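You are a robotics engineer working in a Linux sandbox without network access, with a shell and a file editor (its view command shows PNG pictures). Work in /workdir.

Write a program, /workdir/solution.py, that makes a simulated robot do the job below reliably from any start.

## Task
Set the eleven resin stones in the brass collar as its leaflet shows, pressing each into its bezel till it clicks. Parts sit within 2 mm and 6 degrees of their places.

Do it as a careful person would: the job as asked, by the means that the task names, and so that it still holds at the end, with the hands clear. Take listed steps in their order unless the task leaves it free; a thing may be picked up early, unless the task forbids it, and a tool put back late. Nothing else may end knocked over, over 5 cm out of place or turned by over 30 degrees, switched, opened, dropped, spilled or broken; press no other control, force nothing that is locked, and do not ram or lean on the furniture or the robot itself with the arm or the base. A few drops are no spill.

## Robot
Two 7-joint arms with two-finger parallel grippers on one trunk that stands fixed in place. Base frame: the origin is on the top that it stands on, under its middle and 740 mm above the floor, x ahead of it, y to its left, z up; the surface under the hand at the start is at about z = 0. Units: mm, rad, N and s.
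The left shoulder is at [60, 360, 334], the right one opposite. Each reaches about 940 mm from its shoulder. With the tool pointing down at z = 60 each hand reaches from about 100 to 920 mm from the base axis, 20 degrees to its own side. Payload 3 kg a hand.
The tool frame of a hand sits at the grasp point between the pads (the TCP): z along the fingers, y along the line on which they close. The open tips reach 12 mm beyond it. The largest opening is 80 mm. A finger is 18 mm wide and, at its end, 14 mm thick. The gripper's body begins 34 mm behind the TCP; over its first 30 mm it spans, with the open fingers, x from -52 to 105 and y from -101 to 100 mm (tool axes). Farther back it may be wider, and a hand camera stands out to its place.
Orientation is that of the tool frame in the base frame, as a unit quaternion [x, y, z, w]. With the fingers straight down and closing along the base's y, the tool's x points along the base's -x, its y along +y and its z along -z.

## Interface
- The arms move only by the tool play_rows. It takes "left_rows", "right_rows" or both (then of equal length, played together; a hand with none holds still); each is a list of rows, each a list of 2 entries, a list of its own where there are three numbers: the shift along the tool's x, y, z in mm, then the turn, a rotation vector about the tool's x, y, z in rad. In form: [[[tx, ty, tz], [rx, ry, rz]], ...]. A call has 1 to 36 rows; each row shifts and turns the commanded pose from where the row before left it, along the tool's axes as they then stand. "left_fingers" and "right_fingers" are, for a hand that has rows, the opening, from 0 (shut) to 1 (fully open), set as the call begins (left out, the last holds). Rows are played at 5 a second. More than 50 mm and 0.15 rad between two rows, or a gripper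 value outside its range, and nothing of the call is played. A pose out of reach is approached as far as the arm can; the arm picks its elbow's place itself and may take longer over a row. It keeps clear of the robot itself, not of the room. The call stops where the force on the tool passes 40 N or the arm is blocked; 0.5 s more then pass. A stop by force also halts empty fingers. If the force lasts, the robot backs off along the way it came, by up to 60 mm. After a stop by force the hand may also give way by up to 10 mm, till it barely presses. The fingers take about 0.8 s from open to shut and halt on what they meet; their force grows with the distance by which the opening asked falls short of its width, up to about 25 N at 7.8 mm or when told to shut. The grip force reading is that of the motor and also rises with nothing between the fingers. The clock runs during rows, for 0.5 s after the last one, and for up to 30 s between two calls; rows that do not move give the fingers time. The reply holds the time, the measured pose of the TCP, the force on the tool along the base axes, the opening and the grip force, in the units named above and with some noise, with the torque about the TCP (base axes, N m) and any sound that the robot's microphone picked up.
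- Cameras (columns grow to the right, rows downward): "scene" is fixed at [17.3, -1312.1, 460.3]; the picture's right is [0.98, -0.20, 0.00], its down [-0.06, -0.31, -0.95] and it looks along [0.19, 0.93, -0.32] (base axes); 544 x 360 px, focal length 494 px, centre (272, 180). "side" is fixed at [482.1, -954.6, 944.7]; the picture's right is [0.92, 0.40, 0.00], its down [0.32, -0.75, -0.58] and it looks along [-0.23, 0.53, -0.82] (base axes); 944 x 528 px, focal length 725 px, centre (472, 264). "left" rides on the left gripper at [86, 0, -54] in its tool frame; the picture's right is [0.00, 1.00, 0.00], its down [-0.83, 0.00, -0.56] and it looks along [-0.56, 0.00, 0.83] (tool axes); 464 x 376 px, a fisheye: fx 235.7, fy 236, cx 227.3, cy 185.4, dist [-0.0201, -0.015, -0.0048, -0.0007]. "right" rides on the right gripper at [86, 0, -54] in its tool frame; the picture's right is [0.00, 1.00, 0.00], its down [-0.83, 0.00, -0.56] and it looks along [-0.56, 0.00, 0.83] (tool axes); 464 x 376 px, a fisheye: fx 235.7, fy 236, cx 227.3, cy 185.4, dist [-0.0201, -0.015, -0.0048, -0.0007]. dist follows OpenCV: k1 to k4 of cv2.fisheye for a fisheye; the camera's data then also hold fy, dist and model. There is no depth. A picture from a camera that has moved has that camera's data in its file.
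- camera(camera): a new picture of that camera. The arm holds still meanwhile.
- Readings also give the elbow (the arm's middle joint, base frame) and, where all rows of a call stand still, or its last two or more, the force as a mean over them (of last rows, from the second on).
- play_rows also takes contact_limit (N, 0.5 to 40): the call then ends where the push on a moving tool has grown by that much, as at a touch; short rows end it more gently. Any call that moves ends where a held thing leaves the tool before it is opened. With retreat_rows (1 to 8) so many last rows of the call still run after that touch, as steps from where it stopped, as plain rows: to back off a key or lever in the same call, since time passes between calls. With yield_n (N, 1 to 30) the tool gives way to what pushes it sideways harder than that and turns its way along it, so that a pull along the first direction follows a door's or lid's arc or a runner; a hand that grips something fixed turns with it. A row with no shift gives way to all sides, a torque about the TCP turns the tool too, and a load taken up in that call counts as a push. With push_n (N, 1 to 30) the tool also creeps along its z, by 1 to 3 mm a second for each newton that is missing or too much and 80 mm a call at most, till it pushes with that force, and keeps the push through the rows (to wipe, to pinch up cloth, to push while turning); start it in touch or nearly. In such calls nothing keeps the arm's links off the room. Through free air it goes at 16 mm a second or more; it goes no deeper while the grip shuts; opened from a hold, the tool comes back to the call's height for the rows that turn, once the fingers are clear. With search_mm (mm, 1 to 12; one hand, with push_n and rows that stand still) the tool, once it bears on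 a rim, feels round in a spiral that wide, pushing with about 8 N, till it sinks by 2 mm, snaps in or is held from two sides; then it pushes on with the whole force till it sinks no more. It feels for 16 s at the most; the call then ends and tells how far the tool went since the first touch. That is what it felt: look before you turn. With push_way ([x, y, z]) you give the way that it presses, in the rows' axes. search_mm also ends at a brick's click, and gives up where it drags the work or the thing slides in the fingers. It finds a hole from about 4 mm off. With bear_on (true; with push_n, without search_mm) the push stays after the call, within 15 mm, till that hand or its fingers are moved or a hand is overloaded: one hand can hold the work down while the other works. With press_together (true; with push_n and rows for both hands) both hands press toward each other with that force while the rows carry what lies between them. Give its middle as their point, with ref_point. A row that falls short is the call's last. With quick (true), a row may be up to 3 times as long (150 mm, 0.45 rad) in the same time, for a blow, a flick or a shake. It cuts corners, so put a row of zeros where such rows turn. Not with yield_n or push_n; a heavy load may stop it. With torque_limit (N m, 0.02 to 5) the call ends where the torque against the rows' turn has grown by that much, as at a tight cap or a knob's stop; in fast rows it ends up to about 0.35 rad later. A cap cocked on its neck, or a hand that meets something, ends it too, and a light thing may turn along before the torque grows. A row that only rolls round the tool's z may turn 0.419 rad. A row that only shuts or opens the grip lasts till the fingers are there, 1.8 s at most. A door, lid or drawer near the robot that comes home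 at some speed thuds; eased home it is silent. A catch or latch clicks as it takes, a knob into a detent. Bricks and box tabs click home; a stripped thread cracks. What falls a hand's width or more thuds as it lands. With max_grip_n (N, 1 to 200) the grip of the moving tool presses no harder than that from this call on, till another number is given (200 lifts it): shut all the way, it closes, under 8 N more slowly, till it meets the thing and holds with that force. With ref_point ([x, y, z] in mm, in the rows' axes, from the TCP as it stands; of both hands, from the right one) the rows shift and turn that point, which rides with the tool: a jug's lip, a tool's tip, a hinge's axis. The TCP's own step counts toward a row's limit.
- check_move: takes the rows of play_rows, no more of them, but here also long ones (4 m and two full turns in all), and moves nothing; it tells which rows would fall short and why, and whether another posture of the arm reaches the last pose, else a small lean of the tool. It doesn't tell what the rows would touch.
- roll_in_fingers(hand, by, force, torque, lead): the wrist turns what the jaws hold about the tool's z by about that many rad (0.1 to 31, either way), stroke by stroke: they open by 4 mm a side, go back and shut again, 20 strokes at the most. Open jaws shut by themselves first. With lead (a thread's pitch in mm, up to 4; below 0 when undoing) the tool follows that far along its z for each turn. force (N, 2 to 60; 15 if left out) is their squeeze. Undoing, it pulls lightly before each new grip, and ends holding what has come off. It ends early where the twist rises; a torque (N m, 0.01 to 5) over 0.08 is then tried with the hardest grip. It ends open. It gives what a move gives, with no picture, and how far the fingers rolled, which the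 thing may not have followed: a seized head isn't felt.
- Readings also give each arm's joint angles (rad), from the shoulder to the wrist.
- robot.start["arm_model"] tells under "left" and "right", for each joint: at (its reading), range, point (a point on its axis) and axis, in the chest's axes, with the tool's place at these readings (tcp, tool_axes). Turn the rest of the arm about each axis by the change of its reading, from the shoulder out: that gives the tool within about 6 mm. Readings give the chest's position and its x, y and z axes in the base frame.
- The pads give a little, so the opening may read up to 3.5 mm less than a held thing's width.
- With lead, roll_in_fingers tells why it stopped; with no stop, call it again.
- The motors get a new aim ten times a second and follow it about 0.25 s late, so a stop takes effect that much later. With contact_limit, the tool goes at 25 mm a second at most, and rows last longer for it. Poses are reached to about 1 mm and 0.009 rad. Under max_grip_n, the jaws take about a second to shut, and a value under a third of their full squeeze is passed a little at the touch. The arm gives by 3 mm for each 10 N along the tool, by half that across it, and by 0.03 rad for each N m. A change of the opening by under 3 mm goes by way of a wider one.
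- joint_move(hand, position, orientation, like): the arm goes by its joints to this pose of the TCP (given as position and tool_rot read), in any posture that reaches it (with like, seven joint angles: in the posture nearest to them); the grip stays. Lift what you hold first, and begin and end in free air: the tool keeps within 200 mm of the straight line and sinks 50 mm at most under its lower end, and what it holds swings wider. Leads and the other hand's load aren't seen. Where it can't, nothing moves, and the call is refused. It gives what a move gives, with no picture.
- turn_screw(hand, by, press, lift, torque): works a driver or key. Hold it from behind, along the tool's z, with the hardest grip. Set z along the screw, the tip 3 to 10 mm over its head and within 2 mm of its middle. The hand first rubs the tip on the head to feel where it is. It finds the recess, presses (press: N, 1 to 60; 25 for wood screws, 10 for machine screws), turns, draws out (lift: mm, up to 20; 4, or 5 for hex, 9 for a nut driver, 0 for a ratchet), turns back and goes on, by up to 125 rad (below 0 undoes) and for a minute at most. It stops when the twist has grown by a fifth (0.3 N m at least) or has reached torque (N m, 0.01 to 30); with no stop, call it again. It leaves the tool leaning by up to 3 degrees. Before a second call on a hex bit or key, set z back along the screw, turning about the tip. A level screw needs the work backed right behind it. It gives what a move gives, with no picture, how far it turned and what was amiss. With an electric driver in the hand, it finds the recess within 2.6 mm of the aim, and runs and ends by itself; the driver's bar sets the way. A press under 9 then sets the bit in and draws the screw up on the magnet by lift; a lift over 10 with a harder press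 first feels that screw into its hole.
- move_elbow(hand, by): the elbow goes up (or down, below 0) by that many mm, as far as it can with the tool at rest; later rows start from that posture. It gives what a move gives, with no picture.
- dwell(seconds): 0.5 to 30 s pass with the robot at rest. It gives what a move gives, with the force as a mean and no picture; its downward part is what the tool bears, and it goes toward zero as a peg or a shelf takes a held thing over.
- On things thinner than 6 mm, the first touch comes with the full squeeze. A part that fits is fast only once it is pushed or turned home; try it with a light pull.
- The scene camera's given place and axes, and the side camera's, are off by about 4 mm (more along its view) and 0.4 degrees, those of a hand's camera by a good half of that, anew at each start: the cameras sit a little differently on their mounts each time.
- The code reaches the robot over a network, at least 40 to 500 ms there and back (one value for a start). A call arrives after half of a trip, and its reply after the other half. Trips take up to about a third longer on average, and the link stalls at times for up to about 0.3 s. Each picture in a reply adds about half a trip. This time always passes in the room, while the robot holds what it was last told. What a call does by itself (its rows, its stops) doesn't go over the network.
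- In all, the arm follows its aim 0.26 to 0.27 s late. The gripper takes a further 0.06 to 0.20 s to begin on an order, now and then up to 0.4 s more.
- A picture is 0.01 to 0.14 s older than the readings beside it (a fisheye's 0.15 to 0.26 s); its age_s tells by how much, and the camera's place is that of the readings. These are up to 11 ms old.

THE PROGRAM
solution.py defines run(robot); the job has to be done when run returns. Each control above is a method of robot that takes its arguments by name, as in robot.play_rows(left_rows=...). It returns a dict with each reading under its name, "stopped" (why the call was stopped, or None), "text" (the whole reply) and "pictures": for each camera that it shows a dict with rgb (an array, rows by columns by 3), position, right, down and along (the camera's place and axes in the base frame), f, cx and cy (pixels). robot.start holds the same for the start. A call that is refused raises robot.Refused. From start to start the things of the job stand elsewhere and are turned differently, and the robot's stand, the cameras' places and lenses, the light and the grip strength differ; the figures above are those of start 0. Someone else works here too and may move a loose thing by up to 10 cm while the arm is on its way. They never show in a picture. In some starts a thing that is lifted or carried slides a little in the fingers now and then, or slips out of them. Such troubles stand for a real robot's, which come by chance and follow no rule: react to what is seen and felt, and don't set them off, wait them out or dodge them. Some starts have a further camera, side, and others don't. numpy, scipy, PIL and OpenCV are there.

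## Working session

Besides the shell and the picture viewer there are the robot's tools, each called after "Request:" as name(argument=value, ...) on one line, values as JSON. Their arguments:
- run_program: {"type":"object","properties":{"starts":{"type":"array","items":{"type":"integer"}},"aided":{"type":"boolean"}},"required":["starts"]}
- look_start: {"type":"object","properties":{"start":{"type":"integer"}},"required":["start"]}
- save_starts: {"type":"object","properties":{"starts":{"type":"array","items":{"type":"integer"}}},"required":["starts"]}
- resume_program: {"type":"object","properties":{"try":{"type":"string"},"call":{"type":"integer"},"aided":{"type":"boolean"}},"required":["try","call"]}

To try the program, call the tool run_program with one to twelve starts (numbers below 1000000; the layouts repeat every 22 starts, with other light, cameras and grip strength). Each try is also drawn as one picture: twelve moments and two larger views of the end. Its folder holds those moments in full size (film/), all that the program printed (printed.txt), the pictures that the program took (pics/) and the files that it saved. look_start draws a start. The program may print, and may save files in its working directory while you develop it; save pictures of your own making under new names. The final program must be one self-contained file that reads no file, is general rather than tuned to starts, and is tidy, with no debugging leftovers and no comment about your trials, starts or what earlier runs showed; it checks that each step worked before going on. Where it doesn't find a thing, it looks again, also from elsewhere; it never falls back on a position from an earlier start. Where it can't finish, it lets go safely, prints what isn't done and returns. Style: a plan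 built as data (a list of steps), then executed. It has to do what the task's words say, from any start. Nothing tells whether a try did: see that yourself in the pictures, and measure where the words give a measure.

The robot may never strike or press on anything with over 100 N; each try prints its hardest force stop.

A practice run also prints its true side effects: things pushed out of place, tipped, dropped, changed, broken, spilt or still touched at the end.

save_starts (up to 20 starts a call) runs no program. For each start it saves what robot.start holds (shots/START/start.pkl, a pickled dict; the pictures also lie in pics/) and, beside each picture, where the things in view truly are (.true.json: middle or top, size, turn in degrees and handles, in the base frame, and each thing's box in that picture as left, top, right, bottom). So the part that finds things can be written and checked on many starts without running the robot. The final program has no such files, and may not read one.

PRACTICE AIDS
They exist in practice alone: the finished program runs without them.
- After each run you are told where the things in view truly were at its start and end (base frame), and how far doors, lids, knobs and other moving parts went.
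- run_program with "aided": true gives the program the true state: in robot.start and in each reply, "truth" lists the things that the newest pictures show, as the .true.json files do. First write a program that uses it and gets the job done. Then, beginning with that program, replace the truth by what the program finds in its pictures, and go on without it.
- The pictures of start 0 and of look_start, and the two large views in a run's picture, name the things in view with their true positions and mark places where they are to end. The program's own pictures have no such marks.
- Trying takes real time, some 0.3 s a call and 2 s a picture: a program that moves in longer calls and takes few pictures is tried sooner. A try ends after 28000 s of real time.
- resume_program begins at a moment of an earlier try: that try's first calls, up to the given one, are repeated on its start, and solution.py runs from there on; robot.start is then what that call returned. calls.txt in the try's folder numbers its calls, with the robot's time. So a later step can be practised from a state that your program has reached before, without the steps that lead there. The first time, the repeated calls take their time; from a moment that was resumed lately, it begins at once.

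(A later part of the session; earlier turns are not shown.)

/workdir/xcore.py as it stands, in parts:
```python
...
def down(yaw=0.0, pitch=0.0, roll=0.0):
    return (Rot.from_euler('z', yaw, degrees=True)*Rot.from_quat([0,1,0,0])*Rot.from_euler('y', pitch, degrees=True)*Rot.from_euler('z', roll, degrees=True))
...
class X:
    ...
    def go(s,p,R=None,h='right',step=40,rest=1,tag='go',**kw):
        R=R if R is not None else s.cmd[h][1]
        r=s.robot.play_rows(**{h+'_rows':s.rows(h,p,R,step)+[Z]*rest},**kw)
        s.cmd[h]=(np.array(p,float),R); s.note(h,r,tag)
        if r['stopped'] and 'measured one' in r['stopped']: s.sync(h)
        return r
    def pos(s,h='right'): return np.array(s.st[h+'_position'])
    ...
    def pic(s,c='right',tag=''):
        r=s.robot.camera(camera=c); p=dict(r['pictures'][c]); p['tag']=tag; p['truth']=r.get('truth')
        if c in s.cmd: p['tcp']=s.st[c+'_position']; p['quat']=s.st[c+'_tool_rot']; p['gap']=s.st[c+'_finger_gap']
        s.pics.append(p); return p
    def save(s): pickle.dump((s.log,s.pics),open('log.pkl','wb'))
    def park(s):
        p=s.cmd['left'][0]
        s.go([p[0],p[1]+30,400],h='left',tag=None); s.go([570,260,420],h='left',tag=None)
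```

View /workdir/v/a.png

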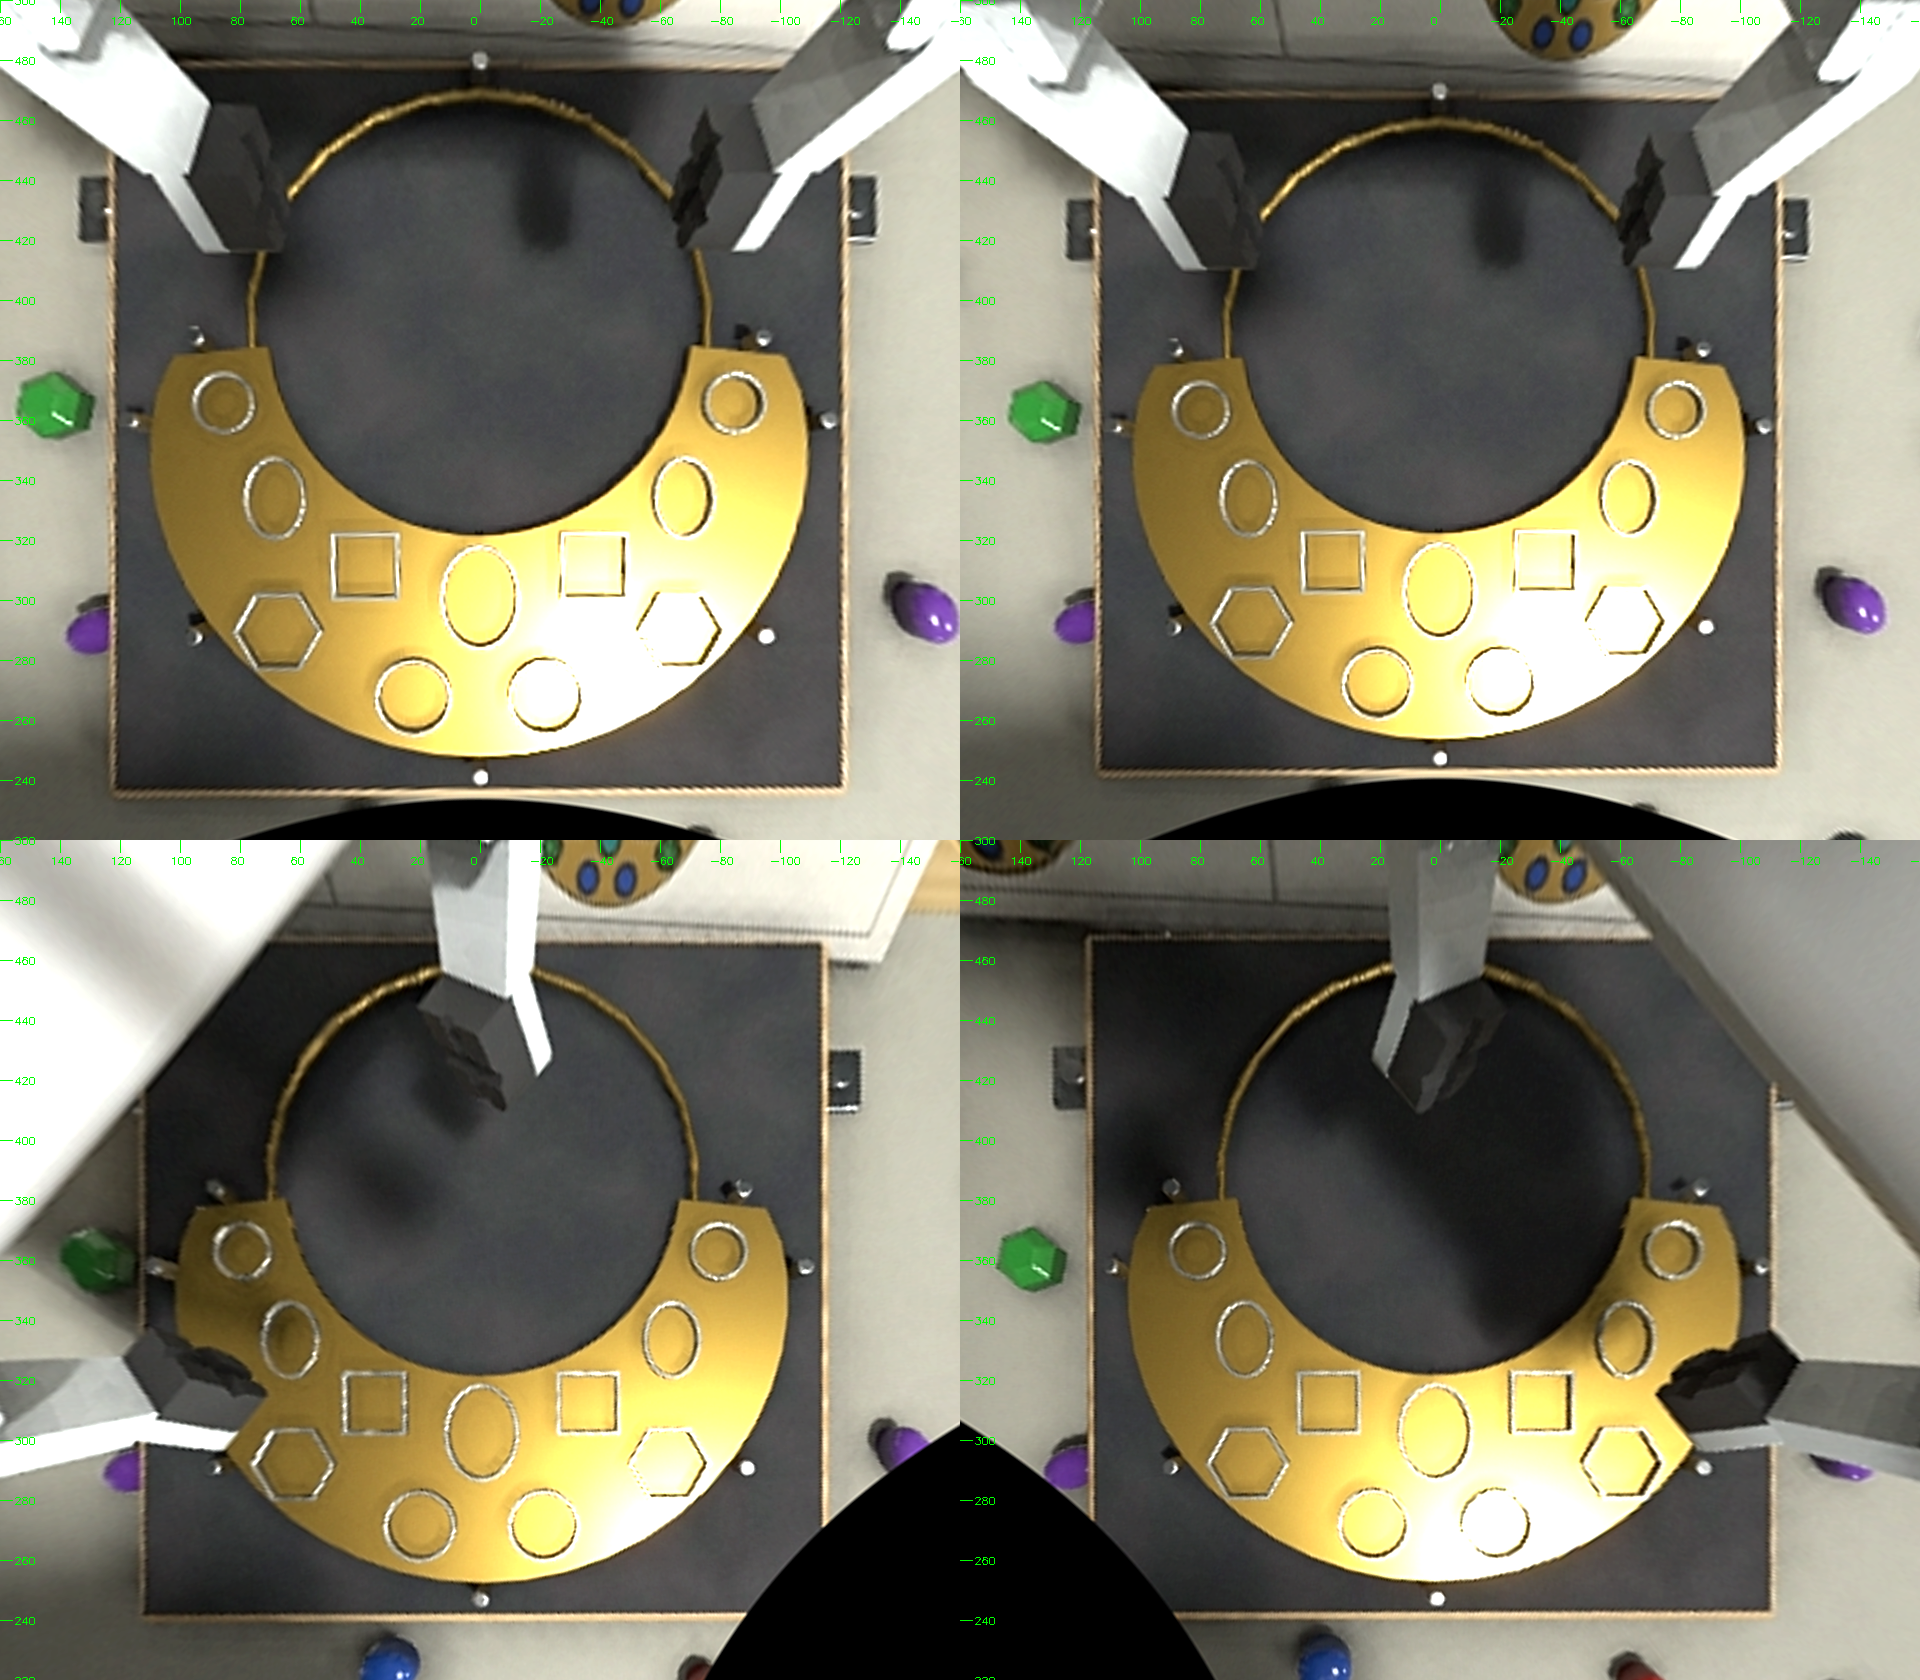

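```bash
cd /workdir && cat > rm.py <<'EOF'
import pickle,re,numpy as np
from scipy.spatial.transform import Rotation as Rot
from scipy.optimize import least_squares
np.set_printoptions(suppress=True,linewidth=200)
def ori(yaw,pitch,roll):
    return (Rot.from_euler('ZX',[yaw,roll],degrees=True)*Rot.from_quat([0,1,0,0])*Rot.from_euler('y',pitch,degrees=True)).as_matrix()
D=[]
import collections; C=collections.Counter()
for phi,a,p,ro,t in pickle.load(open('runs/010_start1/reach.pkl','rb')):
    m=re.findall(r'row (\d): (.*?); short by ([\d.]+) mm and ([\d.]+) rad',t)
    C[tuple((k[0],k[1][:22]) for k in m)]+=1
    if len(m)==1 and m[0][0]=='2': D.append((phi,a,p,ro,70+float(m[0][2]),'joint' in m[0][1],float(m[0][3])))
print(C); D=np.array(D)
def span(P,R,n=6):
    z=R[:,2]; W=P-207*z; S=np.array([0,0,334.]); J=W-88*np.array([1,0,0])
    for i in range(n):
        v=J-S; d=np.linalg.norm(v); e=v/d; up=np.array([0,0,1.])-e*e[2]; up/=np.linalg.norm(up)
        g=np.arccos(np.clip((392.8**2+d*d-326.6**2)/(2*392.8*d),-1,1))+np.arctan2(82.5,384)
        a5=e*np.cos(g)-up*np.sin(g); u=a5-z*(a5@z); u/=np.linalg.norm(u); J=W-88*u
    return np.linalg.norm(J-S)
def simple(P,R):
    z=R[:,2]; W=P-207*z-[0,0,334]; u=W*[1,1,0]; u=u-z*(u@z); u/=np.linalg.norm(u); return np.linalg.norm(W-88*u), np.linalg.norm(W)
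if __name__=='__main__':
  J=D[D[:,5]==1]
  for d in J[np.argsort(J[:,2])][::4]:
    P=np.array([d[4],0,20]); R=ori(d[1],d[2],d[3]); print(d.round(0),round(span(P,R)),np.round(simple(P,R)))
  B=D[D[:,5]==0]
  Rs=np.array([ori(*d[1:4]) for d in B])
  def pred(x):
    # radius at which each sphere touches a cylinder
    out=[]
    for cx,cy,cz,r in x[2:].reshape(-1,4):
        for sg in (1,-1):
            q=Rs@np.array([cx,sg*cy,cz]); ph=np.radians(B[:,0])
            ox=x[0]*np.cos(ph)+x[1]*np.sin(ph); oy=-x[0]*np.sin(ph)+x[1]*np.cos(ph)
            out.append(np.sqrt(np.maximum(r*r-(q[:,1]-oy)**2,1))-q[:,0]+ox)
    return np.max(out,0),np.argmax(out,0)//2
  x=np.r_[0,0,105,5,-62,108,92,5,-50,108,0,85,-50,108,0,45,0,90,0,85,-100,108]
  for k in range(2): x=least_squares(lambda x:pred(x)[0]-B[:,4],x,loss='soft_l1').x
  r=pred(x)[0]-B[:,4]; print(x[:2],x[2:].reshape(-1,4).round(1),np.bincount(pred(x)[1]),r.std(),np.percentile(r,[1,5,25,50,75,95,99]))
EOF
python rm.py
```

```text
Counter({(('2', 'the arm would meet the'),): 579, (('2', 'joint 4 at its end (1 '),): 116, (('1', 'the arm would meet the'),): 3, (('2', 'joint 1, 4 at its end '),): 2})
[  2.  58.  20.   0. 187.   1.   0.] 213 [177. 261.]
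[-10.  56.  20.  -5. 179.   1.   0.] 210 [165. 247.]
[ 39.   2.  21.  -0. 200.   1.   0.] 211 [211. 299.]
[ -8.  55.  22.   0. 187.   1.   0.] 214 [183. 268.]
[ -5.  51.  22.   5. 158.   1.   0.] 193 [171. 257.]
[ 31.  73.  23.   3. 193.   1.   0.] 219 [184. 268.]
[  5. -57.  23.  -0. 177.   1.   0.] 209 [177. 262.]
[-21.  67.  23.  19. 168.   1.   0.] 213 [206. 293.]
[  1.  58.  23.   0. 186.   1.   0.] 215 [184. 270.]
[ 62.  58.  23.   0. 185.   1.   0.] 214 [184. 269.]
[ 22.  27.  24.  -0. 187.   1.   0.] 212 [204. 292.]
[ 23. -49.  25.  -0. 155.   1.   0.] 196 [169. 255.]
[ 55. -43.  25.   7. 176.   1.   0.] 211 [184. 270.]
[ 75. -25.  26.  -4. 178.   1.   0.] 212 [209. 297.]
[-38.  38.  27. -14. 176.   1.   0.] 216 [189. 275.]
[ 44.  18.  27.  -0. 176.   1.   0.] 212 [208. 296.]
[ 28.  35.  27.   0. 176.   1.   0.] 214 [203. 290.]
[-68.  59.  28.  -0. 175.   1.   0.] 214 [188. 274.]
[ 72. -60.  28.   9. 178.   1.   0.] 215 [179. 262.]
[-66. -54.  29.   0. 152.   1.   0.] 200 [176. 262.]
[-12.   0.  29.  -0. 165.   1.   0.] 209 [209. 297.]
[-25.  -5.  30. -19. 157.   1.   0.] 221 [217. 304.]
[ 26.  56.  30.  -2. 168.   1.   0.] 213 [189. 275.]
[ 49. -17.  31.  -9. 159.   1.   0.] 214 [214. 301.]
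[-30.  54.  31.  -6. 165.   1.   0.] 213 [187. 273.]
[ 20.  16.  32.  -0. 161.   1.   0.] 217 [215. 303.]
[-27.  15.  33.  -0. 155.   1.   0.] 213 [212. 299.]
[-69.  48.  34. -16. 157.   1.   0.] 215 [190. 274.]
[ 68. -50.  36.  -0. 148.   1.   0.] 212 [198. 284.]
[-68.  56.  38.  -0. 146.   1.   0.] 215 [199. 285.]
[4.78891985 6.43979804] [[ 109.    12.2  -68.3   97.9]
 [  94.    11.7  -50.1   99.7]
 [   4.    79.9  -53.   121.5]
 [ -38.3   30.9   13.3  121.7]
 [   0.    85.  -100.   108.1]] [114 192 223  50] 11.541064702023982 [-82.86430272  -4.83145332  -1.05901946   0.03874616   0.94178026   2.40928703   5.16237335]
```

```bash
cd /workdir && cat > rm2.py <<'EOF'
from rm import *
B=D[D[:,5]==0]
def mk(B):
  Rs=np.array([ori(*d[1:4]) for d in B])
  def pred(x):
    out=[]
    for cx,cy,cz,r in x[2:].reshape(-1,4):
        for sg in (1,-1):
            q=Rs@np.array([cx,sg*cy,cz]); ph=np.radians(B[:,0])
            ox=x[0]*np.cos(ph)+x[1]*np.sin(ph); oy=-x[0]*np.sin(ph)+x[1]*np.cos(ph)
            out.append(np.sqrt(np.maximum(r*r-(q[:,1]-oy)**2,1))-q[:,0]+ox)
    return np.max(out,0),np.argmax(out,0)//2
  return pred
pred=mk(B)
x=np.r_[4.8,6.4,109,12.2,-68.3,97.9,94,11.7,-50,99.7,4,80,-53,121.5]
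r=pred(x)[0]-B[:,4]
for d,e in zip(B,r):
    if abs(e)>5: print(d.round(0),e.round(0))
B=B[r>-20]; pred=mk(B)
x=np.r_[x,10,85,-40,105,10,85,-80,105]
for k in range(2): x=least_squares(lambda x:pred(x)[0]-B[:,4],x,loss='soft_l1').x
r=pred(x)[0]-B[:,4]; print(x[:2],x[2:].reshape(-1,4).round(1),np.bincount(pred(x)[1]),r.std(),np.percentile(r,[1,5,25,50,75,95,99]))
x=np.r_[4.8,6.4,109,12.2,-68.3,97.9,94,11.7,-50,99.7,4,80,-53,121.5]
for k in range(2): x=least_squares(lambda x:pred(x)[0]-B[:,4],x,loss='soft_l1').x
r=pred(x)[0]-B[:,4]; print(x[:2],x[2:].reshape(-1,4).round(1),np.bincount(pred(x)[1]),r.std(),np.percentile(r,[1,5,25,50,75,95,99]))
EOF
python rm2.py
```

```text
Counter({(('2', 'the arm would meet the'),): 579, (('2', 'joint 4 at its end (1 '),): 116, (('1', 'the arm would meet the'),): 3, (('2', 'joint 1, 4 at its end '),): 2})
[-10.  40.  46.  17. 145.   0.   0.] -24.0
[-68.  62.  55.  18. 145.   0.   0.] -6.0
[-32. -44.  52. -11. 137.   0.   0.] -30.0
[-11.  70.  22.   0. 200.   0.   0.] -11.0
[ 67. -63.  51. -18. 159.   0.   0.] -6.0
[-69.  46.  55.   4. 126.   0.   0.] -8.0
[-41.  52.  38.  20. 148.   0.   0.] -9.0
[ 74.  48.  37.  -3. 239.   0.   0.] -91.0
[ 46. -30.  49. -11. 130.   0.   0.] -7.0
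[  3.  43.  53.  -0. 132.   0.   0.] -7.0
[ 60.  14.  21.   8. 189.   0.   0.] -12.0
[ 16.  33.  25.  -0. 177.   0.   0.] -13.0
[-36.  42.  43.   9. 136.   0.   0.] -11.0
[-64. -52.  54. -13. 141.   0.   0.] -25.0
[ 49.  31.  50.  10. 133.   0.   0.] -12.0
[  7. -46.  48. -13. 144.   0.   0.] -22.0
[ 31. -52.  55.   0. 139.   0.   0.] -7.0
[ 33. -31.  52.  -9. 128.   0.   0.] -9.0
[  2. -51.  53.  -0. 136.   0.   0.] -10.0
[ -7. -34.  55.  -5. 122.   0.   0.] -7.0
[-37. -79.  26.   0. 194.   0.   0.] -5.0
[-63.  53.  53.  10. 138.   0.   0.] -8.0
[ 41. -29.  51. -20. 136.   0.   0.] -27.0
[ -5.  51.  50.  11. 146.   0.   0.] -9.0
[ 62.  56.  51. -16. 244.   0.   0.] -92.0
[-67. -45.  51.  -6. 129.   0.   0.] -19.0
[ 65.  73.  49.  -0. 285.   0.   0.] -106.0
[ 64.  68.  49.  -7. 277.   0.   0.] -103.0
[-17. -52.  45. -20. 147.   0.   0.] -19.0
[ 13.  47.  51.   0. 139.   0.   0.] -8.0
[ 71.  63.  51.  -1. 287.   0.   0.] -128.0
[ 61. -42.  56.  -0. 132.   0.   0.] -8.0
[-59.  35.  53.  16. 133.   0.   0.] -30.0
[-48. -35.  55. -18. 131.   0.   0.] -37.0
[ 55.  36.  25.  -0. 178.   0.   0.] -14.0
[ 68.  82.  42.  16. 262.   0.   0.] -80.0
[-61.  43.  30.   7. 129.   0.   0.] 5.0
[ 24. -51.  33. -20. 150.   0.   0.] -8.0
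[ 69.  52.  47.  -0. 213.   0.   0.] -72.0
[ 52. -47.  50.   0. 138.   0.   0.] -7.0
[ 60.  52.  25.   0. 181.   0.   0.] -18.0
[-65. -21.  51. -15. 115.   0.   0.] -7.0
[ 54. -19.  55. -14. 127.   0.   0.] -14.0
[ 59.   9.  23.   0. 186.   0.   0.] -6.0
[ 59. -52.  44. -18. 153.   0.   0.] -14.0
[ 18. -36.  55. -10. 134.   0.   0.] -23.0
[-50. -40.  55.   0. 120.   0.   0.] -6.0
[ 66.  61.  51.   0. 246.   0.   0.] -91.0
[-26.  45.  45.   6. 136.   0.   0.] -6.0
[-29. -54.  51.   0. 135.   0.   0.] -5.0
[-61. -43.  53.   1. 123.   0.   0.] -5.0
[5.43558243 6.31047955] [[108.6  12.2 -67.7  97.5]
 [ 91.   12.4 -47.5  99.4]
 [ -4.7  69.2 -58.5 135.2]
 [ 10.   85.  -40.  105. ]
 [ 10.   85.  -80.  105. ]] [126 201 236] 2.665677897375391 [-12.64714116  -4.76409384  -1.05785465   0.05499212   0.93493141   2.60696854   4.51213426]
[5.43304179 6.31138391] [[108.7  12.2 -67.7  97.5]
 [ 91.1  12.4 -47.5  99.3]
 [ -4.7  69.2 -58.4 135.1]] [125 202 236] 2.666077991372967 [-12.6502536   -4.74846234  -1.05463926   0.05574309   0.93714476   2.60319254   4.50912401]
```

```bash
cd /workdir && cat > rm3.py <<'EOF'
from rm2 import *
B=D[D[:,5]==0]; pred=mk(B)
x=np.r_[5.4,6.3,109,12.2,-68.3,97.9,94,11.7,-50,99.7,4,80,-53,121.5]
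B=B[pred(x)[0]-B[:,4]>-50]; pred=mk(B)
x=np.r_[x,9,50,10,100]
for k in range(2): x=least_squares(lambda x:pred(x)[0]-B[:,4],x,loss='cauchy').x
r=pred(x)[0]-B[:,4]; print(x[:2],x[2:].reshape(-1,4).round(1),np.bincount(pred(x)[1]),r.std(),np.percentile(r,[1,5,25,50,75,95,99]))
for d,e,k in zip(B,r,pred(x)[1]):
    if abs(e)>4: print(d.round(0),e.round(0),k)
EOF
python rm3.py | tail -48
```

```text
 [ 91.1  12.4 -47.5  99.3]
 [ -4.7  69.2 -58.4 135.1]] [125 202 236] 2.666077991372967 [-12.6502536   -4.74846234  -1.05463926   0.05574309   0.93714476   2.60319254   4.50912401]
[5.62663961 6.40991893] [[109.9  12.6 -67.8  96. ]
 [ 94.6  11.4 -50.1  98.8]
 [  7.5  84.6 -50.7 114.6]
 [-42.   20.1 -24.5 153.8]] [105 200 209  57] 2.513148198500234 [-10.98976538  -4.79747613  -1.13189203  -0.04315519   0.69518691   2.02020095   3.84487349]
[-10.  40.  46.  17. 145.   0.   0.] -13.0 3
[-53.  39.  53.   0. 121.   0.   0.] 5.0 3
[-32. -44.  52. -11. 137.   0.   0.] -9.0 3
[-11.  70.  22.   0. 200.   0.   0.] -11.0 2
[-41.  52.  38.  20. 148.   0.   0.] -9.0 2
[ 60.  14.  21.   8. 189.   0.   0.] -12.0 0
[ 16.  33.  25.  -0. 177.   0.   0.] -13.0 0
[-36.  42.  43.   9. 136.   0.   0.] -7.0 3
[-64. -52.  54. -13. 141.   0.   0.] -10.0 3
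[ 49.  31.  50.  10. 133.   0.   0.] -4.0 3
[  7. -46.  48. -13. 144.   0.   0.] -9.0 3
[-69. -54.  35.  -0. 142.   0.   0.] -5.0 2
[ 59.   2.  26.  -0. 179.   0.   0.] -5.0 0
[ -7. -34.  55.  -5. 122.   0.   0.] 4.0 3
[-37. -79.  26.   0. 194.   0.   0.] -6.0 2
[ 41. -29.  51. -20. 136.   0.   0.] -8.0 3
[ -5.  51.  50.  11. 146.   0.   0.] -4.0 3
[-35. -81.  44.  -0. 187.   0.   0.] -5.0 2
[-67. -45.  51.  -6. 129.   0.   0.] -6.0 3
[ -0. -52.  30. -18. 146.   0.   0.] -4.0 2
[-17. -52.  45. -20. 147.   0.   0.] -12.0 3
[-68. -61.  49.  -0. 145.   0.   0.] -6.0 2
[ 61. -42.  56.  -0. 132.   0.   0.] 5.0 3
[ 15.  33.  53.   4. 125.   0.   0.] 5.0 3
[-59.  35.  53.  16. 133.   0.   0.] -9.0 3
[-48. -35.  55. -18. 131.   0.   0.] -10.0 3
[-21. -43.  53.  -0. 122.   0.   0.] 6.0 3
[ 55.  36.  25.  -0. 178.   0.   0.] -14.0 0
[-66. -60.  49.   7. 143.   0.   0.] -6.0 2
[-69.  44.  43.   0. 130.   0.   0.] -5.0 1
[ 24. -51.  33. -20. 150.   0.   0.] -9.0 2
[-38.  37.  24.  20. 135.   0.   0.] -5.0 2
[ 60.  52.  25.   0. 181.   0.   0.] -20.0 2
[-65. -21.  51. -15. 115.   0.   0.] -6.0 3
[ 59.   9.  23.   0. 186.   0.   0.] -6.0 0
[ 28. -39.  27.  -0. 164.   0.   0.] -5.0 0
[ 59. -52.  44. -18. 153.   0.   0.] -10.0 3
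[  6. -31.  23.   0. 175.   0.   0.] -5.0 0
[-33. -80.  53. -18. 168.   0.   0.] -6.0 2
[-33. -85.  31. -10. 188.   0.   0.] -4.0 2
[-22. -84.  32.   0. 198.   0.   0.] -5.0 2
[-29.  74.  27.   0. 194.   0.   0.] -5.0 2
```

```bash
cd /workdir && cat > exp.py <<'EOF'
def run(robot):
    x=X(robot); x.park()
    p=x.pos()
    if p[1]<-700: x.go([330,-650,300],down(-20,15),tag=None)
    x.go([385,-300,300],down(0,25),rest=2); pic=x.pic(tag='high')
    T=pic['truth']; c=[t for t in T if t['name']=='brass collar'][0]['centre']; yc=c[1]
    def view(cam,yaw,pitch,tag):
        R=down(yaw,pitch); x.go(np.array(cam)-R.apply([86,0,-54]),R,rest=2,tag=tag); x.pic(tag=tag); print(x.st['right_joint angles'])
    view([320,yc+170,290],0,25,'side')
    view([320,yc-170,290],0,25,'side')
    view([310,yc-45,175],60,25,'c')
    view([290,yc,175],0,25,'c')
    view([310,yc+45,175],-60,25,'c')
    view([310,yc,190],0,45,'c')
    view([275,yc,150],0,5,'c')
    seen={}
    for p in x.pics:
        for t in p['truth']:
            if t['name'].endswith('stone'): seen[tuple(t['centre'])]=t
    S=[t for t in seen.values() if np.hypot(t['centre'][0]-60,t['centre'][1]+360)>215 and t['centre'][0]<405]
    S.sort(key=lambda t:t['centre'][1])
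    for t in S[::1][:7]:
        s=np.array(t['centre']); b=np.degrees(np.arctan2(s[1]+360,s[0]-60))
        R=down(b*.5,25); x.go(s*[1,1,0]+[0,0,19]+R.apply([0,0,-48]),R,rest=2,tag='hover',right_fingers=.45); x.pic(tag='hover')
    x.go(x.pos()+[0,0,40],tag=None)
    x.save()
EOF
cat xcore.py exp.py > solution.py
```

```text
(no output)
```

Request:
run_program(starts=[100,101,102,103,104,105,106,107,113,114,116,118], aided=true)

```text
start 100: the program ran to its end; ended at 44 s after 32 calls; force stops 0; side effects: none; picture: runs/011_start100/film.png
truly, at the start (base frame, mm): oval teal stone middle [177.0, -612.0, 6.0], turned -9.0 degrees; square orange stone middle [177.0, -351.0, 6.0], turned -55.0 degrees; square orange stone middle [216.0, -497.0, 6.0], turned -163.0 degrees; oval purple stone middle [348.0, -559.0, 6.0], turned -60.0 degrees; oval purple stone middle [116.0, -207.0, 6.0], turned -154.0 degrees; round red stone middle [159.0, -537.0, 6.0], turned -73.0 degrees; round red stone middle [470.0, -174.0, 6.0], turned -110.0 degrees; round blue stone middle [319.0, -204.0, 6.0], turned -87.0 degrees; round blue stone middle [305.0, -657.0, 6.0], turned -100.0 degrees; six-sided green stone middle [363.0, -240.0, 6.0], turned -76.0 degrees; six-sided green stone middle [278.0, -172.0, 6.0], turned -18.0 degrees; blue thread spool middle [475.0, 90.0, 18.0], turned -90.0 degrees; comb bar middle [365.0, -50.0, 10.0], turned -90.0 degrees; warp roller middle [373.0, 10.0, 12.0], turned -90.0 degrees; loom leaflet middle [614.0, 205.0, 133.0], turned -90.0 degrees; collar leaflet middle [604.0, -365.0, 133.0], turned -89.0 degrees
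truly, at the end (base frame, mm): oval teal stone middle [177.0, -612.0, 6.0], turned -9.0 degrees; square orange stone middle [177.0, -351.0, 6.0], turned -55.0 degrees; square orange stone middle [216.0, -497.0, 6.0], turned -163.0 degrees; oval purple stone middle [348.0, -559.0, 6.0], turned -60.0 degrees; oval purple stone middle [116.0, -207.0, 6.0], turned -154.0 degrees; round red stone middle [159.0, -537.0, 6.0], turned -73.0 degrees; round red stone middle [470.0, -174.0, 6.0], turned -110.0 degrees; round blue stone middle [319.0, -204.0, 6.0], turned -87.0 degrees; round blue stone middle [305.0, -657.0, 6.0], turned -100.0 degrees; six-sided green stone middle [363.0, -240.0, 6.0], turned -76.0 degrees; six-sided green stone middle [278.0, -172.0, 6.0], turned -18.0 degrees; comb bar middle [365.0, -50.0, 10.0], turned -90.0 degrees; loom cheek middle [264.0, -14.0, 26.0], turned -86.0 degrees; loom cheek middle [206.0, -14.0, 26.0], turned -94.0 degrees; warp roller middle [373.0, 10.0, 12.0], turned -90.0 degrees; brass collar middle [358.0, -390.0, 23.0], turned -90.0 degrees
go t 9.7 p [383.5, -297.3, 299.9] err [-1.5  2.7 -0.1] [ 0.  -0.1  0.1] F [-0.8, 0.6, -0.6] gap 79.9 0.0 
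side t 11.7 p [374.1, -219.7, 205.5] err [-1.   0.3  0.8] [ 0.  -0.1  0.1] F [0.1, -0.7, -0.4] gap 79.9 0.1 
[-0.871, -0.473, 1.215, 2.552, 0.546, 1.295, -0.091]
side t 14.7 p [374.3, -558.1, 206.6] err [-0.8  1.9  1.9] [ 0.  -0.1  0.1] F [0.7, 0.6, -0.1] gap 79.9 0.0 
[-1.426, -0.19, 0.951, 2.517, -0.061, 1.121, -0.478]
c t 17.7 p [337.4, -387.2, 90.2] err [-0.2  0.1  0.5] [ 0.1 -0.2 -0.2] F [-0.1, 0.0, -0.5] gap 79.9 0.0 
[-1.161, -0.225, 1.293, 2.941, -0.258, 0.536, -0.707]
c t 20.7 p [344.9, -390.6, 89.7] err [-0.2 -0.6 -0. ] [-0.1 -0.2 -0.1] F [-0.4, -0.4, -0.1] gap 79.9 0.0 
[-1.456, 0.065, 1.34, 2.784, -0.15, 0.782, 0.03]
c t 23.7 p [337.6, -393.4, 90.1] err [ 0.  -0.7  0.4] [-0.2  0.  -0.1] F [-0.1, 0.7, -1.0] gap 79.9 0.1 
[-1.47, -0.126, 1.286, 2.861, 0.677, 0.747, 0.244]
c t 26.7 p [332.2, -390.3, 90.8] err [-0.4 -0.3 -0.2] [0.  0.  0.1] F [0.4, 0.6, 0.3] gap 79.9 0.0 
[-1.189, 0.414, 1.04, 2.56, -0.401, 1.232, 0.271]
c t 29.2 p [355.2, -390.9, 88.4] err [-0.8 -0.9 -0.3] [-0.  -0.2 -0.2] F [-0.2, -0.3, -0.2] gap 79.9 0.0 
[-2.142, 0.201, 1.864, 2.958, -0.597, 0.387, 0.309]
hover t 31.8 p [322.6, -665.7, 60.4] err [-0.7 -0.  -2.1] [ 0.2 -0.2 -0. ] F [-0.6, 0.1, -0.3] gap 36.1 0.1 
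hover t 33.8 p [194.7, -622.7, 63.4] err [0.6 0.2 0.9] [-0.  -0.2  0.1] F [-1.3, -0.2, -0.6] gap 36.1 0.1 
hover t 36.0 p [368.7, -566.4, 61.4] err [ 1.3 -1.4 -1.1] [ 0.4 -0.2 -0.1] F [-0.4, 0.6, 0.1] gap 36.1 0.1 
hover t 39.0 p [382.5, -235.3, 65.9] err [-0.4  0.9  3.4] [-0.1  0.1  0. ] F [0.4, 0.7, 0.4] gap 36.1 0.0 
hover t 40.5 p [338.4, -198.4, 64.3] err [-0.1  0.2  1.8] [-0.1 -0.1 -0.1] F [0.0, 0.1, -0.4] gap 36.1 0.1 
hover t 42.1 p [297.5, -164.7, 62.6] err [0.5 0.2 0.1] [-0.1  0.1 -0.2] F [-1.0, 0.4, 0.9] gap 36.1 0.0

start 101: the program ran to its end; ended at 39 s after 33 calls; force stops 0; side effects: none; picture: runs/011_start101/film.png
truly, at the start (base frame, mm): oval teal stone middle [309.0, -614.0, 6.0], turned -46.0 degrees; square orange stone middle [286.0, -188.0, 6.0], turned -80.0 degrees; square orange stone middle [177.0, -517.0, 6.0], turned -124.0 degrees; oval purple stone middle [403.0, -579.0, 6.0], turned -73.0 degrees; oval purple stone middle [293.0, -115.0, 6.0], turned -149.0 degrees; round red stone middle [148.0, -433.0, 6.0], turned -95.0 degrees; round red stone middle [243.0, -165.0, 6.0], turned -69.0 degrees; round blue stone middle [322.0, -235.0, 6.0], turned -123.0 degrees; round blue stone middle [251.0, -623.0, 6.0], turned -103.0 degrees; six-sided green stone middle [374.0, -225.0, 6.0], turned -88.0 degrees; six-sided green stone middle [172.0, -227.0, 6.0], turned -19.0 degrees; blue thread spool middle [475.0, 90.0, 18.0], turned -90.0 degrees; warp roller middle [373.0, 10.0, 12.0], turned -90.0 degrees; comb bar middle [365.0, -50.0, 10.0], turned -90.0 degrees; brass collar middle [358.0, -390.0, 23.0], turned -90.0 degrees; red bead pot middle [475.0, 147.0, 16.0], turned -90.0 degrees
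truly, at the end (base frame, mm): oval teal stone middle [309.0, -614.0, 6.0], turned -46.0 degrees; square orange stone middle [286.0, -188.0, 6.0], turned -80.0 degrees; square orange stone middle [177.0, -517.0, 6.0], turned -124.0 degrees; oval purple stone middle [403.0, -579.0, 6.0], turned -73.0 degrees; oval purple stone middle [293.0, -115.0, 6.0], turned -149.0 degrees; round red stone middle [148.0, -433.0, 6.0], turned -95.0 degrees; round red stone middle [243.0, -165.0, 6.0], turned -69.0 degrees; round blue stone middle [322.0, -235.0, 6.0], turned -123.0 degrees; round blue stone middle [251.0, -623.0, 6.0], turned -103.0 degrees; six-sided green stone middle [374.0, -225.0, 6.0], turned -88.0 degrees; six-sided green stone middle [172.0, -227.0, 6.0], turned -19.0 degrees; loom cheek middle [264.0, -14.0, 26.0], turned -86.0 degrees; loom cheek middle [206.0, -14.0, 26.0], turned -94.0 degrees; comb bar middle [365.0, -50.0, 10.0], turned -90.0 degrees; warp roller middle [373.0, 10.0, 12.0], turned -90.0 degrees; brass collar middle [358.0, -390.0, 23.0], turned -90.0 degrees
go t 5.8 p [384.2, -300.7, 298.9] err [-0.8 -0.7 -1.1] [-0.1 -0.2 -0.1] F [0.9, -0.5, 0.4] gap 80.1 0.1 
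side t 7.7 p [374.2, -219.8, 204.8] err [-0.9  0.2  0.1] [-0.1 -0.2 -0.1] F [0.1, -0.1, 0.0] gap 80.1 0.0 
[-0.026, -0.185, 0.379, 2.581, 0.223, 1.157, 0.199]
side t 10.6 p [375.8, -558.7, 203.8] err [ 0.7  1.3 -0.9] [-0.1 -0.2 -0.1] F [1.0, 0.2, -0.9] gap 80.1 0.0 
[-0.417, -0.101, -0.058, 2.51, -0.222, 1.133, -0.337]
c t 13.5 p [337.5, -385.5, 88.6] err [-0.1  1.8 -1.1] [-0.  -0.2 -0.3] F [-0.2, -0.1, -0.2] gap 80.1 0.0 
[-0.169, -0.061, 0.194, 2.911, -0.637, 0.625, -0.436]
c t 16.4 p [344.8, -389.7, 90.1] err [-0.3  0.3  0.4] [-0.2 -0.   0.2] F [0.4, 0.6, 0.7] gap 80.1 0.1 
[-0.213, 0.014, 0.126, 2.786, -0.061, 0.775, -0.037]
c t 19.3 p [337.4, -393.5, 90.1] err [-0.2 -0.8  0.4] [ 0.2 -0.1  0.2] F [1.1, -0.4, 0.2] gap 80.1 0.0 
[-0.274, -0.044, 0.045, 2.876, 0.517, 0.688, 0.349]
c t 22.2 p [332.9, -390.9, 91.2] err [ 0.3 -0.9  0.2] [ 0.2  0.1 -0.2] F [-0.6, -0.1, 0.4] gap 80.1 0.0 
[-0.265, 0.201, 0.178, 2.574, -0.094, 1.159, -0.002]
c t 24.5 p [356.0, -389.8, 89.4] err [0.  0.2 0.7] [-0.  -0.1 -0.2] F [-0.4, 0.6, -0.8] gap 80.1 0.0 
[-0.258, -0.087, 0.171, 2.985, 0.021, 0.328, -0.105]
hover t 27.0 p [268.2, -632.2, 63.1] err [-0.9  0.   0.6] [-0.3 -0.2 -0.2] F [0.4, -0.3, 0.2] gap 36.2 0.0 
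hover t 28.5 p [327.3, -621.4, 63.3] err [-0.4  0.5  0.8] [-0.2  0.   0. ] F [0.2, 0.3, -0.8] gap 36.2 0.0 
hover t 30.2 p [423.4, -585.6, 63.2] err [ 0.9 -0.9  0.7] [-0.2  0.1 -0.2] F [0.2, 0.5, 0.2] gap 36.2 0.0 
hover t 33.3 p [340.4, -231.0, 65.2] err [-1.4 -0.5  2.7] [ 0.  -0.3 -0.1] F [-0.2, -1.0, 0.7] gap 36.2 0.1 
hover t 34.8 p [392.8, -221.7, 65.1] err [-1.1 -0.8  2.6] [-0.  -0.2 -0.1] F [0.3, -1.0, 0.4] gap 36.2 0.0 
hover t 36.5 p [304.6, -182.5, 63.1] err [-0.6 -1.   0.6] [-0.   0.1 -0. ] F [0.0, 0.5, 0.1] gap 36.2 0.1 
hover t 38.0 p [261.7, -156.9, 63.3] err [0.1 0.  0.8] [-0.1 -0.   0. ] F [0.2, 0.0, 1.3] gap 36.2 0.1

start 102: the program ran to its end; ended at 45 s after 31 calls; force stops 0; side effects: none; picture: runs/011_start102/film.png
truly, at the start (base frame, mm): oval teal stone middle [313.0, -642.0, 6.0], turned -4.0 degrees; square orange stone middle [156.0, -206.0, 6.0], turned -92.0 degrees; square orange stone middle [283.0, -575.0, 6.0], turned -114.0 degrees; oval purple stone middle [352.0, -556.0, 6.0], turned -59.0 degrees; oval purple stone middle [215.0, -177.0, 6.0], turned -135.0 degrees; round red stone middle [221.0, -485.0, 6.0], turned -75.0 degrees; round red stone middle [429.0, -132.0, 6.0], turned -96.0 degrees; round blue stone middle [275.0, -201.0, 6.0], turned -99.0 degrees; round blue stone middle [248.0, -645.0, 6.0], turned -75.0 degrees; six-sided green stone middle [422.0, -194.0, 6.0], turned -101.0 degrees; six-sided green stone middle [178.0, -247.0, 6.0], turned -79.0 degrees; brass collar middle [358.0, -390.0, 23.0], turned -90.0 degrees; blue thread spool middle [475.0, 90.0, 18.0], turned -90.0 degrees; comb bar middle [365.0, -50.0, 10.0], turned -90.0 degrees; warp roller middle [373.0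, 10.0, 12.0], turned -90.0 degrees; collar leaflet middle [603.0, -412.0, 133.0], turned -92.0 degrees
truly, at the end (base frame, mm): oval teal stone middle [313.0, -642.0, 6.0], turned -4.0 degrees; square orange stone middle [156.0, -206.0, 6.0], turned -92.0 degrees; square orange stone middle [283.0, -575.0, 6.0], turned -114.0 degrees; oval purple stone middle [352.0, -556.0, 6.0], turned -59.0 degrees; oval purple stone middle [215.0, -177.0, 6.0], turned -135.0 degrees; round red stone middle [221.0, -485.0, 6.0], turned -75.0 degrees; round red stone middle [429.0, -132.0, 6.0], turned -96.0 degrees; round blue stone middle [275.0, -201.0, 6.0], turned -99.0 degrees; round blue stone middle [248.0, -645.0, 6.0], turned -75.0 degrees; six-sided green stone middle [422.0, -194.0, 6.0], turned -101.0 degrees; six-sided green stone middle [178.0, -247.0, 6.0], turned -79.0 degrees; loom cheek middle [264.0, -14.0, 26.0], turned -86.0 degrees; loom cheek middle [206.0, -14.0, 26.0], turned -94.0 degrees; comb bar middle [365.0, -50.0, 10.0], turned -90.0 degrees; warp roller middle [373.0, 10.0, 12.0], turned -90.0 degrees; brass collar middle [358.0, -390.0, 23.0], turned -90.0 degrees
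go t 6.5 p [385.5, -301.5, 300.0] err [ 0.5 -1.5  0. ] [-0.   0.1 -0.2] F [-0.1, 0.3, -0.1] gap 80.1 0.0 
side t 8.8 p [373.6, -220.5, 205.0] err [-1.5 -0.5  0.3] [-0.   0.1 -0.2] F [0.1, 0.8, -0.3] gap 80.1 0.0 
[0.347, -0.173, 0.0, 2.583, 0.159, 1.15, 0.255]
side t 12.1 p [375.6, -562.7, 205.5] err [ 0.5 -2.7  0.8] [-0.   0.1 -0.2] F [0.7, -0.8, 0.4] gap 80.1 0.1 
[-0.077, -0.105, -0.405, 2.498, -0.258, 1.15, -0.314]
c t 15.5 p [338.4, -387.3, 90.3] err [ 0.8 -0.   0.6] [-0.  -0.1 -0. ] F [0.1, 0.9, -1.1] gap 80.1 0.0 
[0.155, -0.063, -0.143, 2.906, -0.667, 0.644, -0.424]
c t 18.8 p [344.4, -390.5, 89.3] err [-0.7 -0.5 -0.4] [ 0.  -0.2  0. ] F [0.6, 0.1, -0.2] gap 80.1 0.0 
[0.101, 0.016, -0.192, 2.787, -0.051, 0.771, -0.049]
c t 22.2 p [337.2, -392.3, 89.6] err [-0.4  0.4 -0.1] [-0.1  0.2 -0.2] F [0.2, -0.9, 0.0] gap 80.1 0.2 
[0.026, -0.044, -0.257, 2.878, 0.496, 0.675, 0.377]
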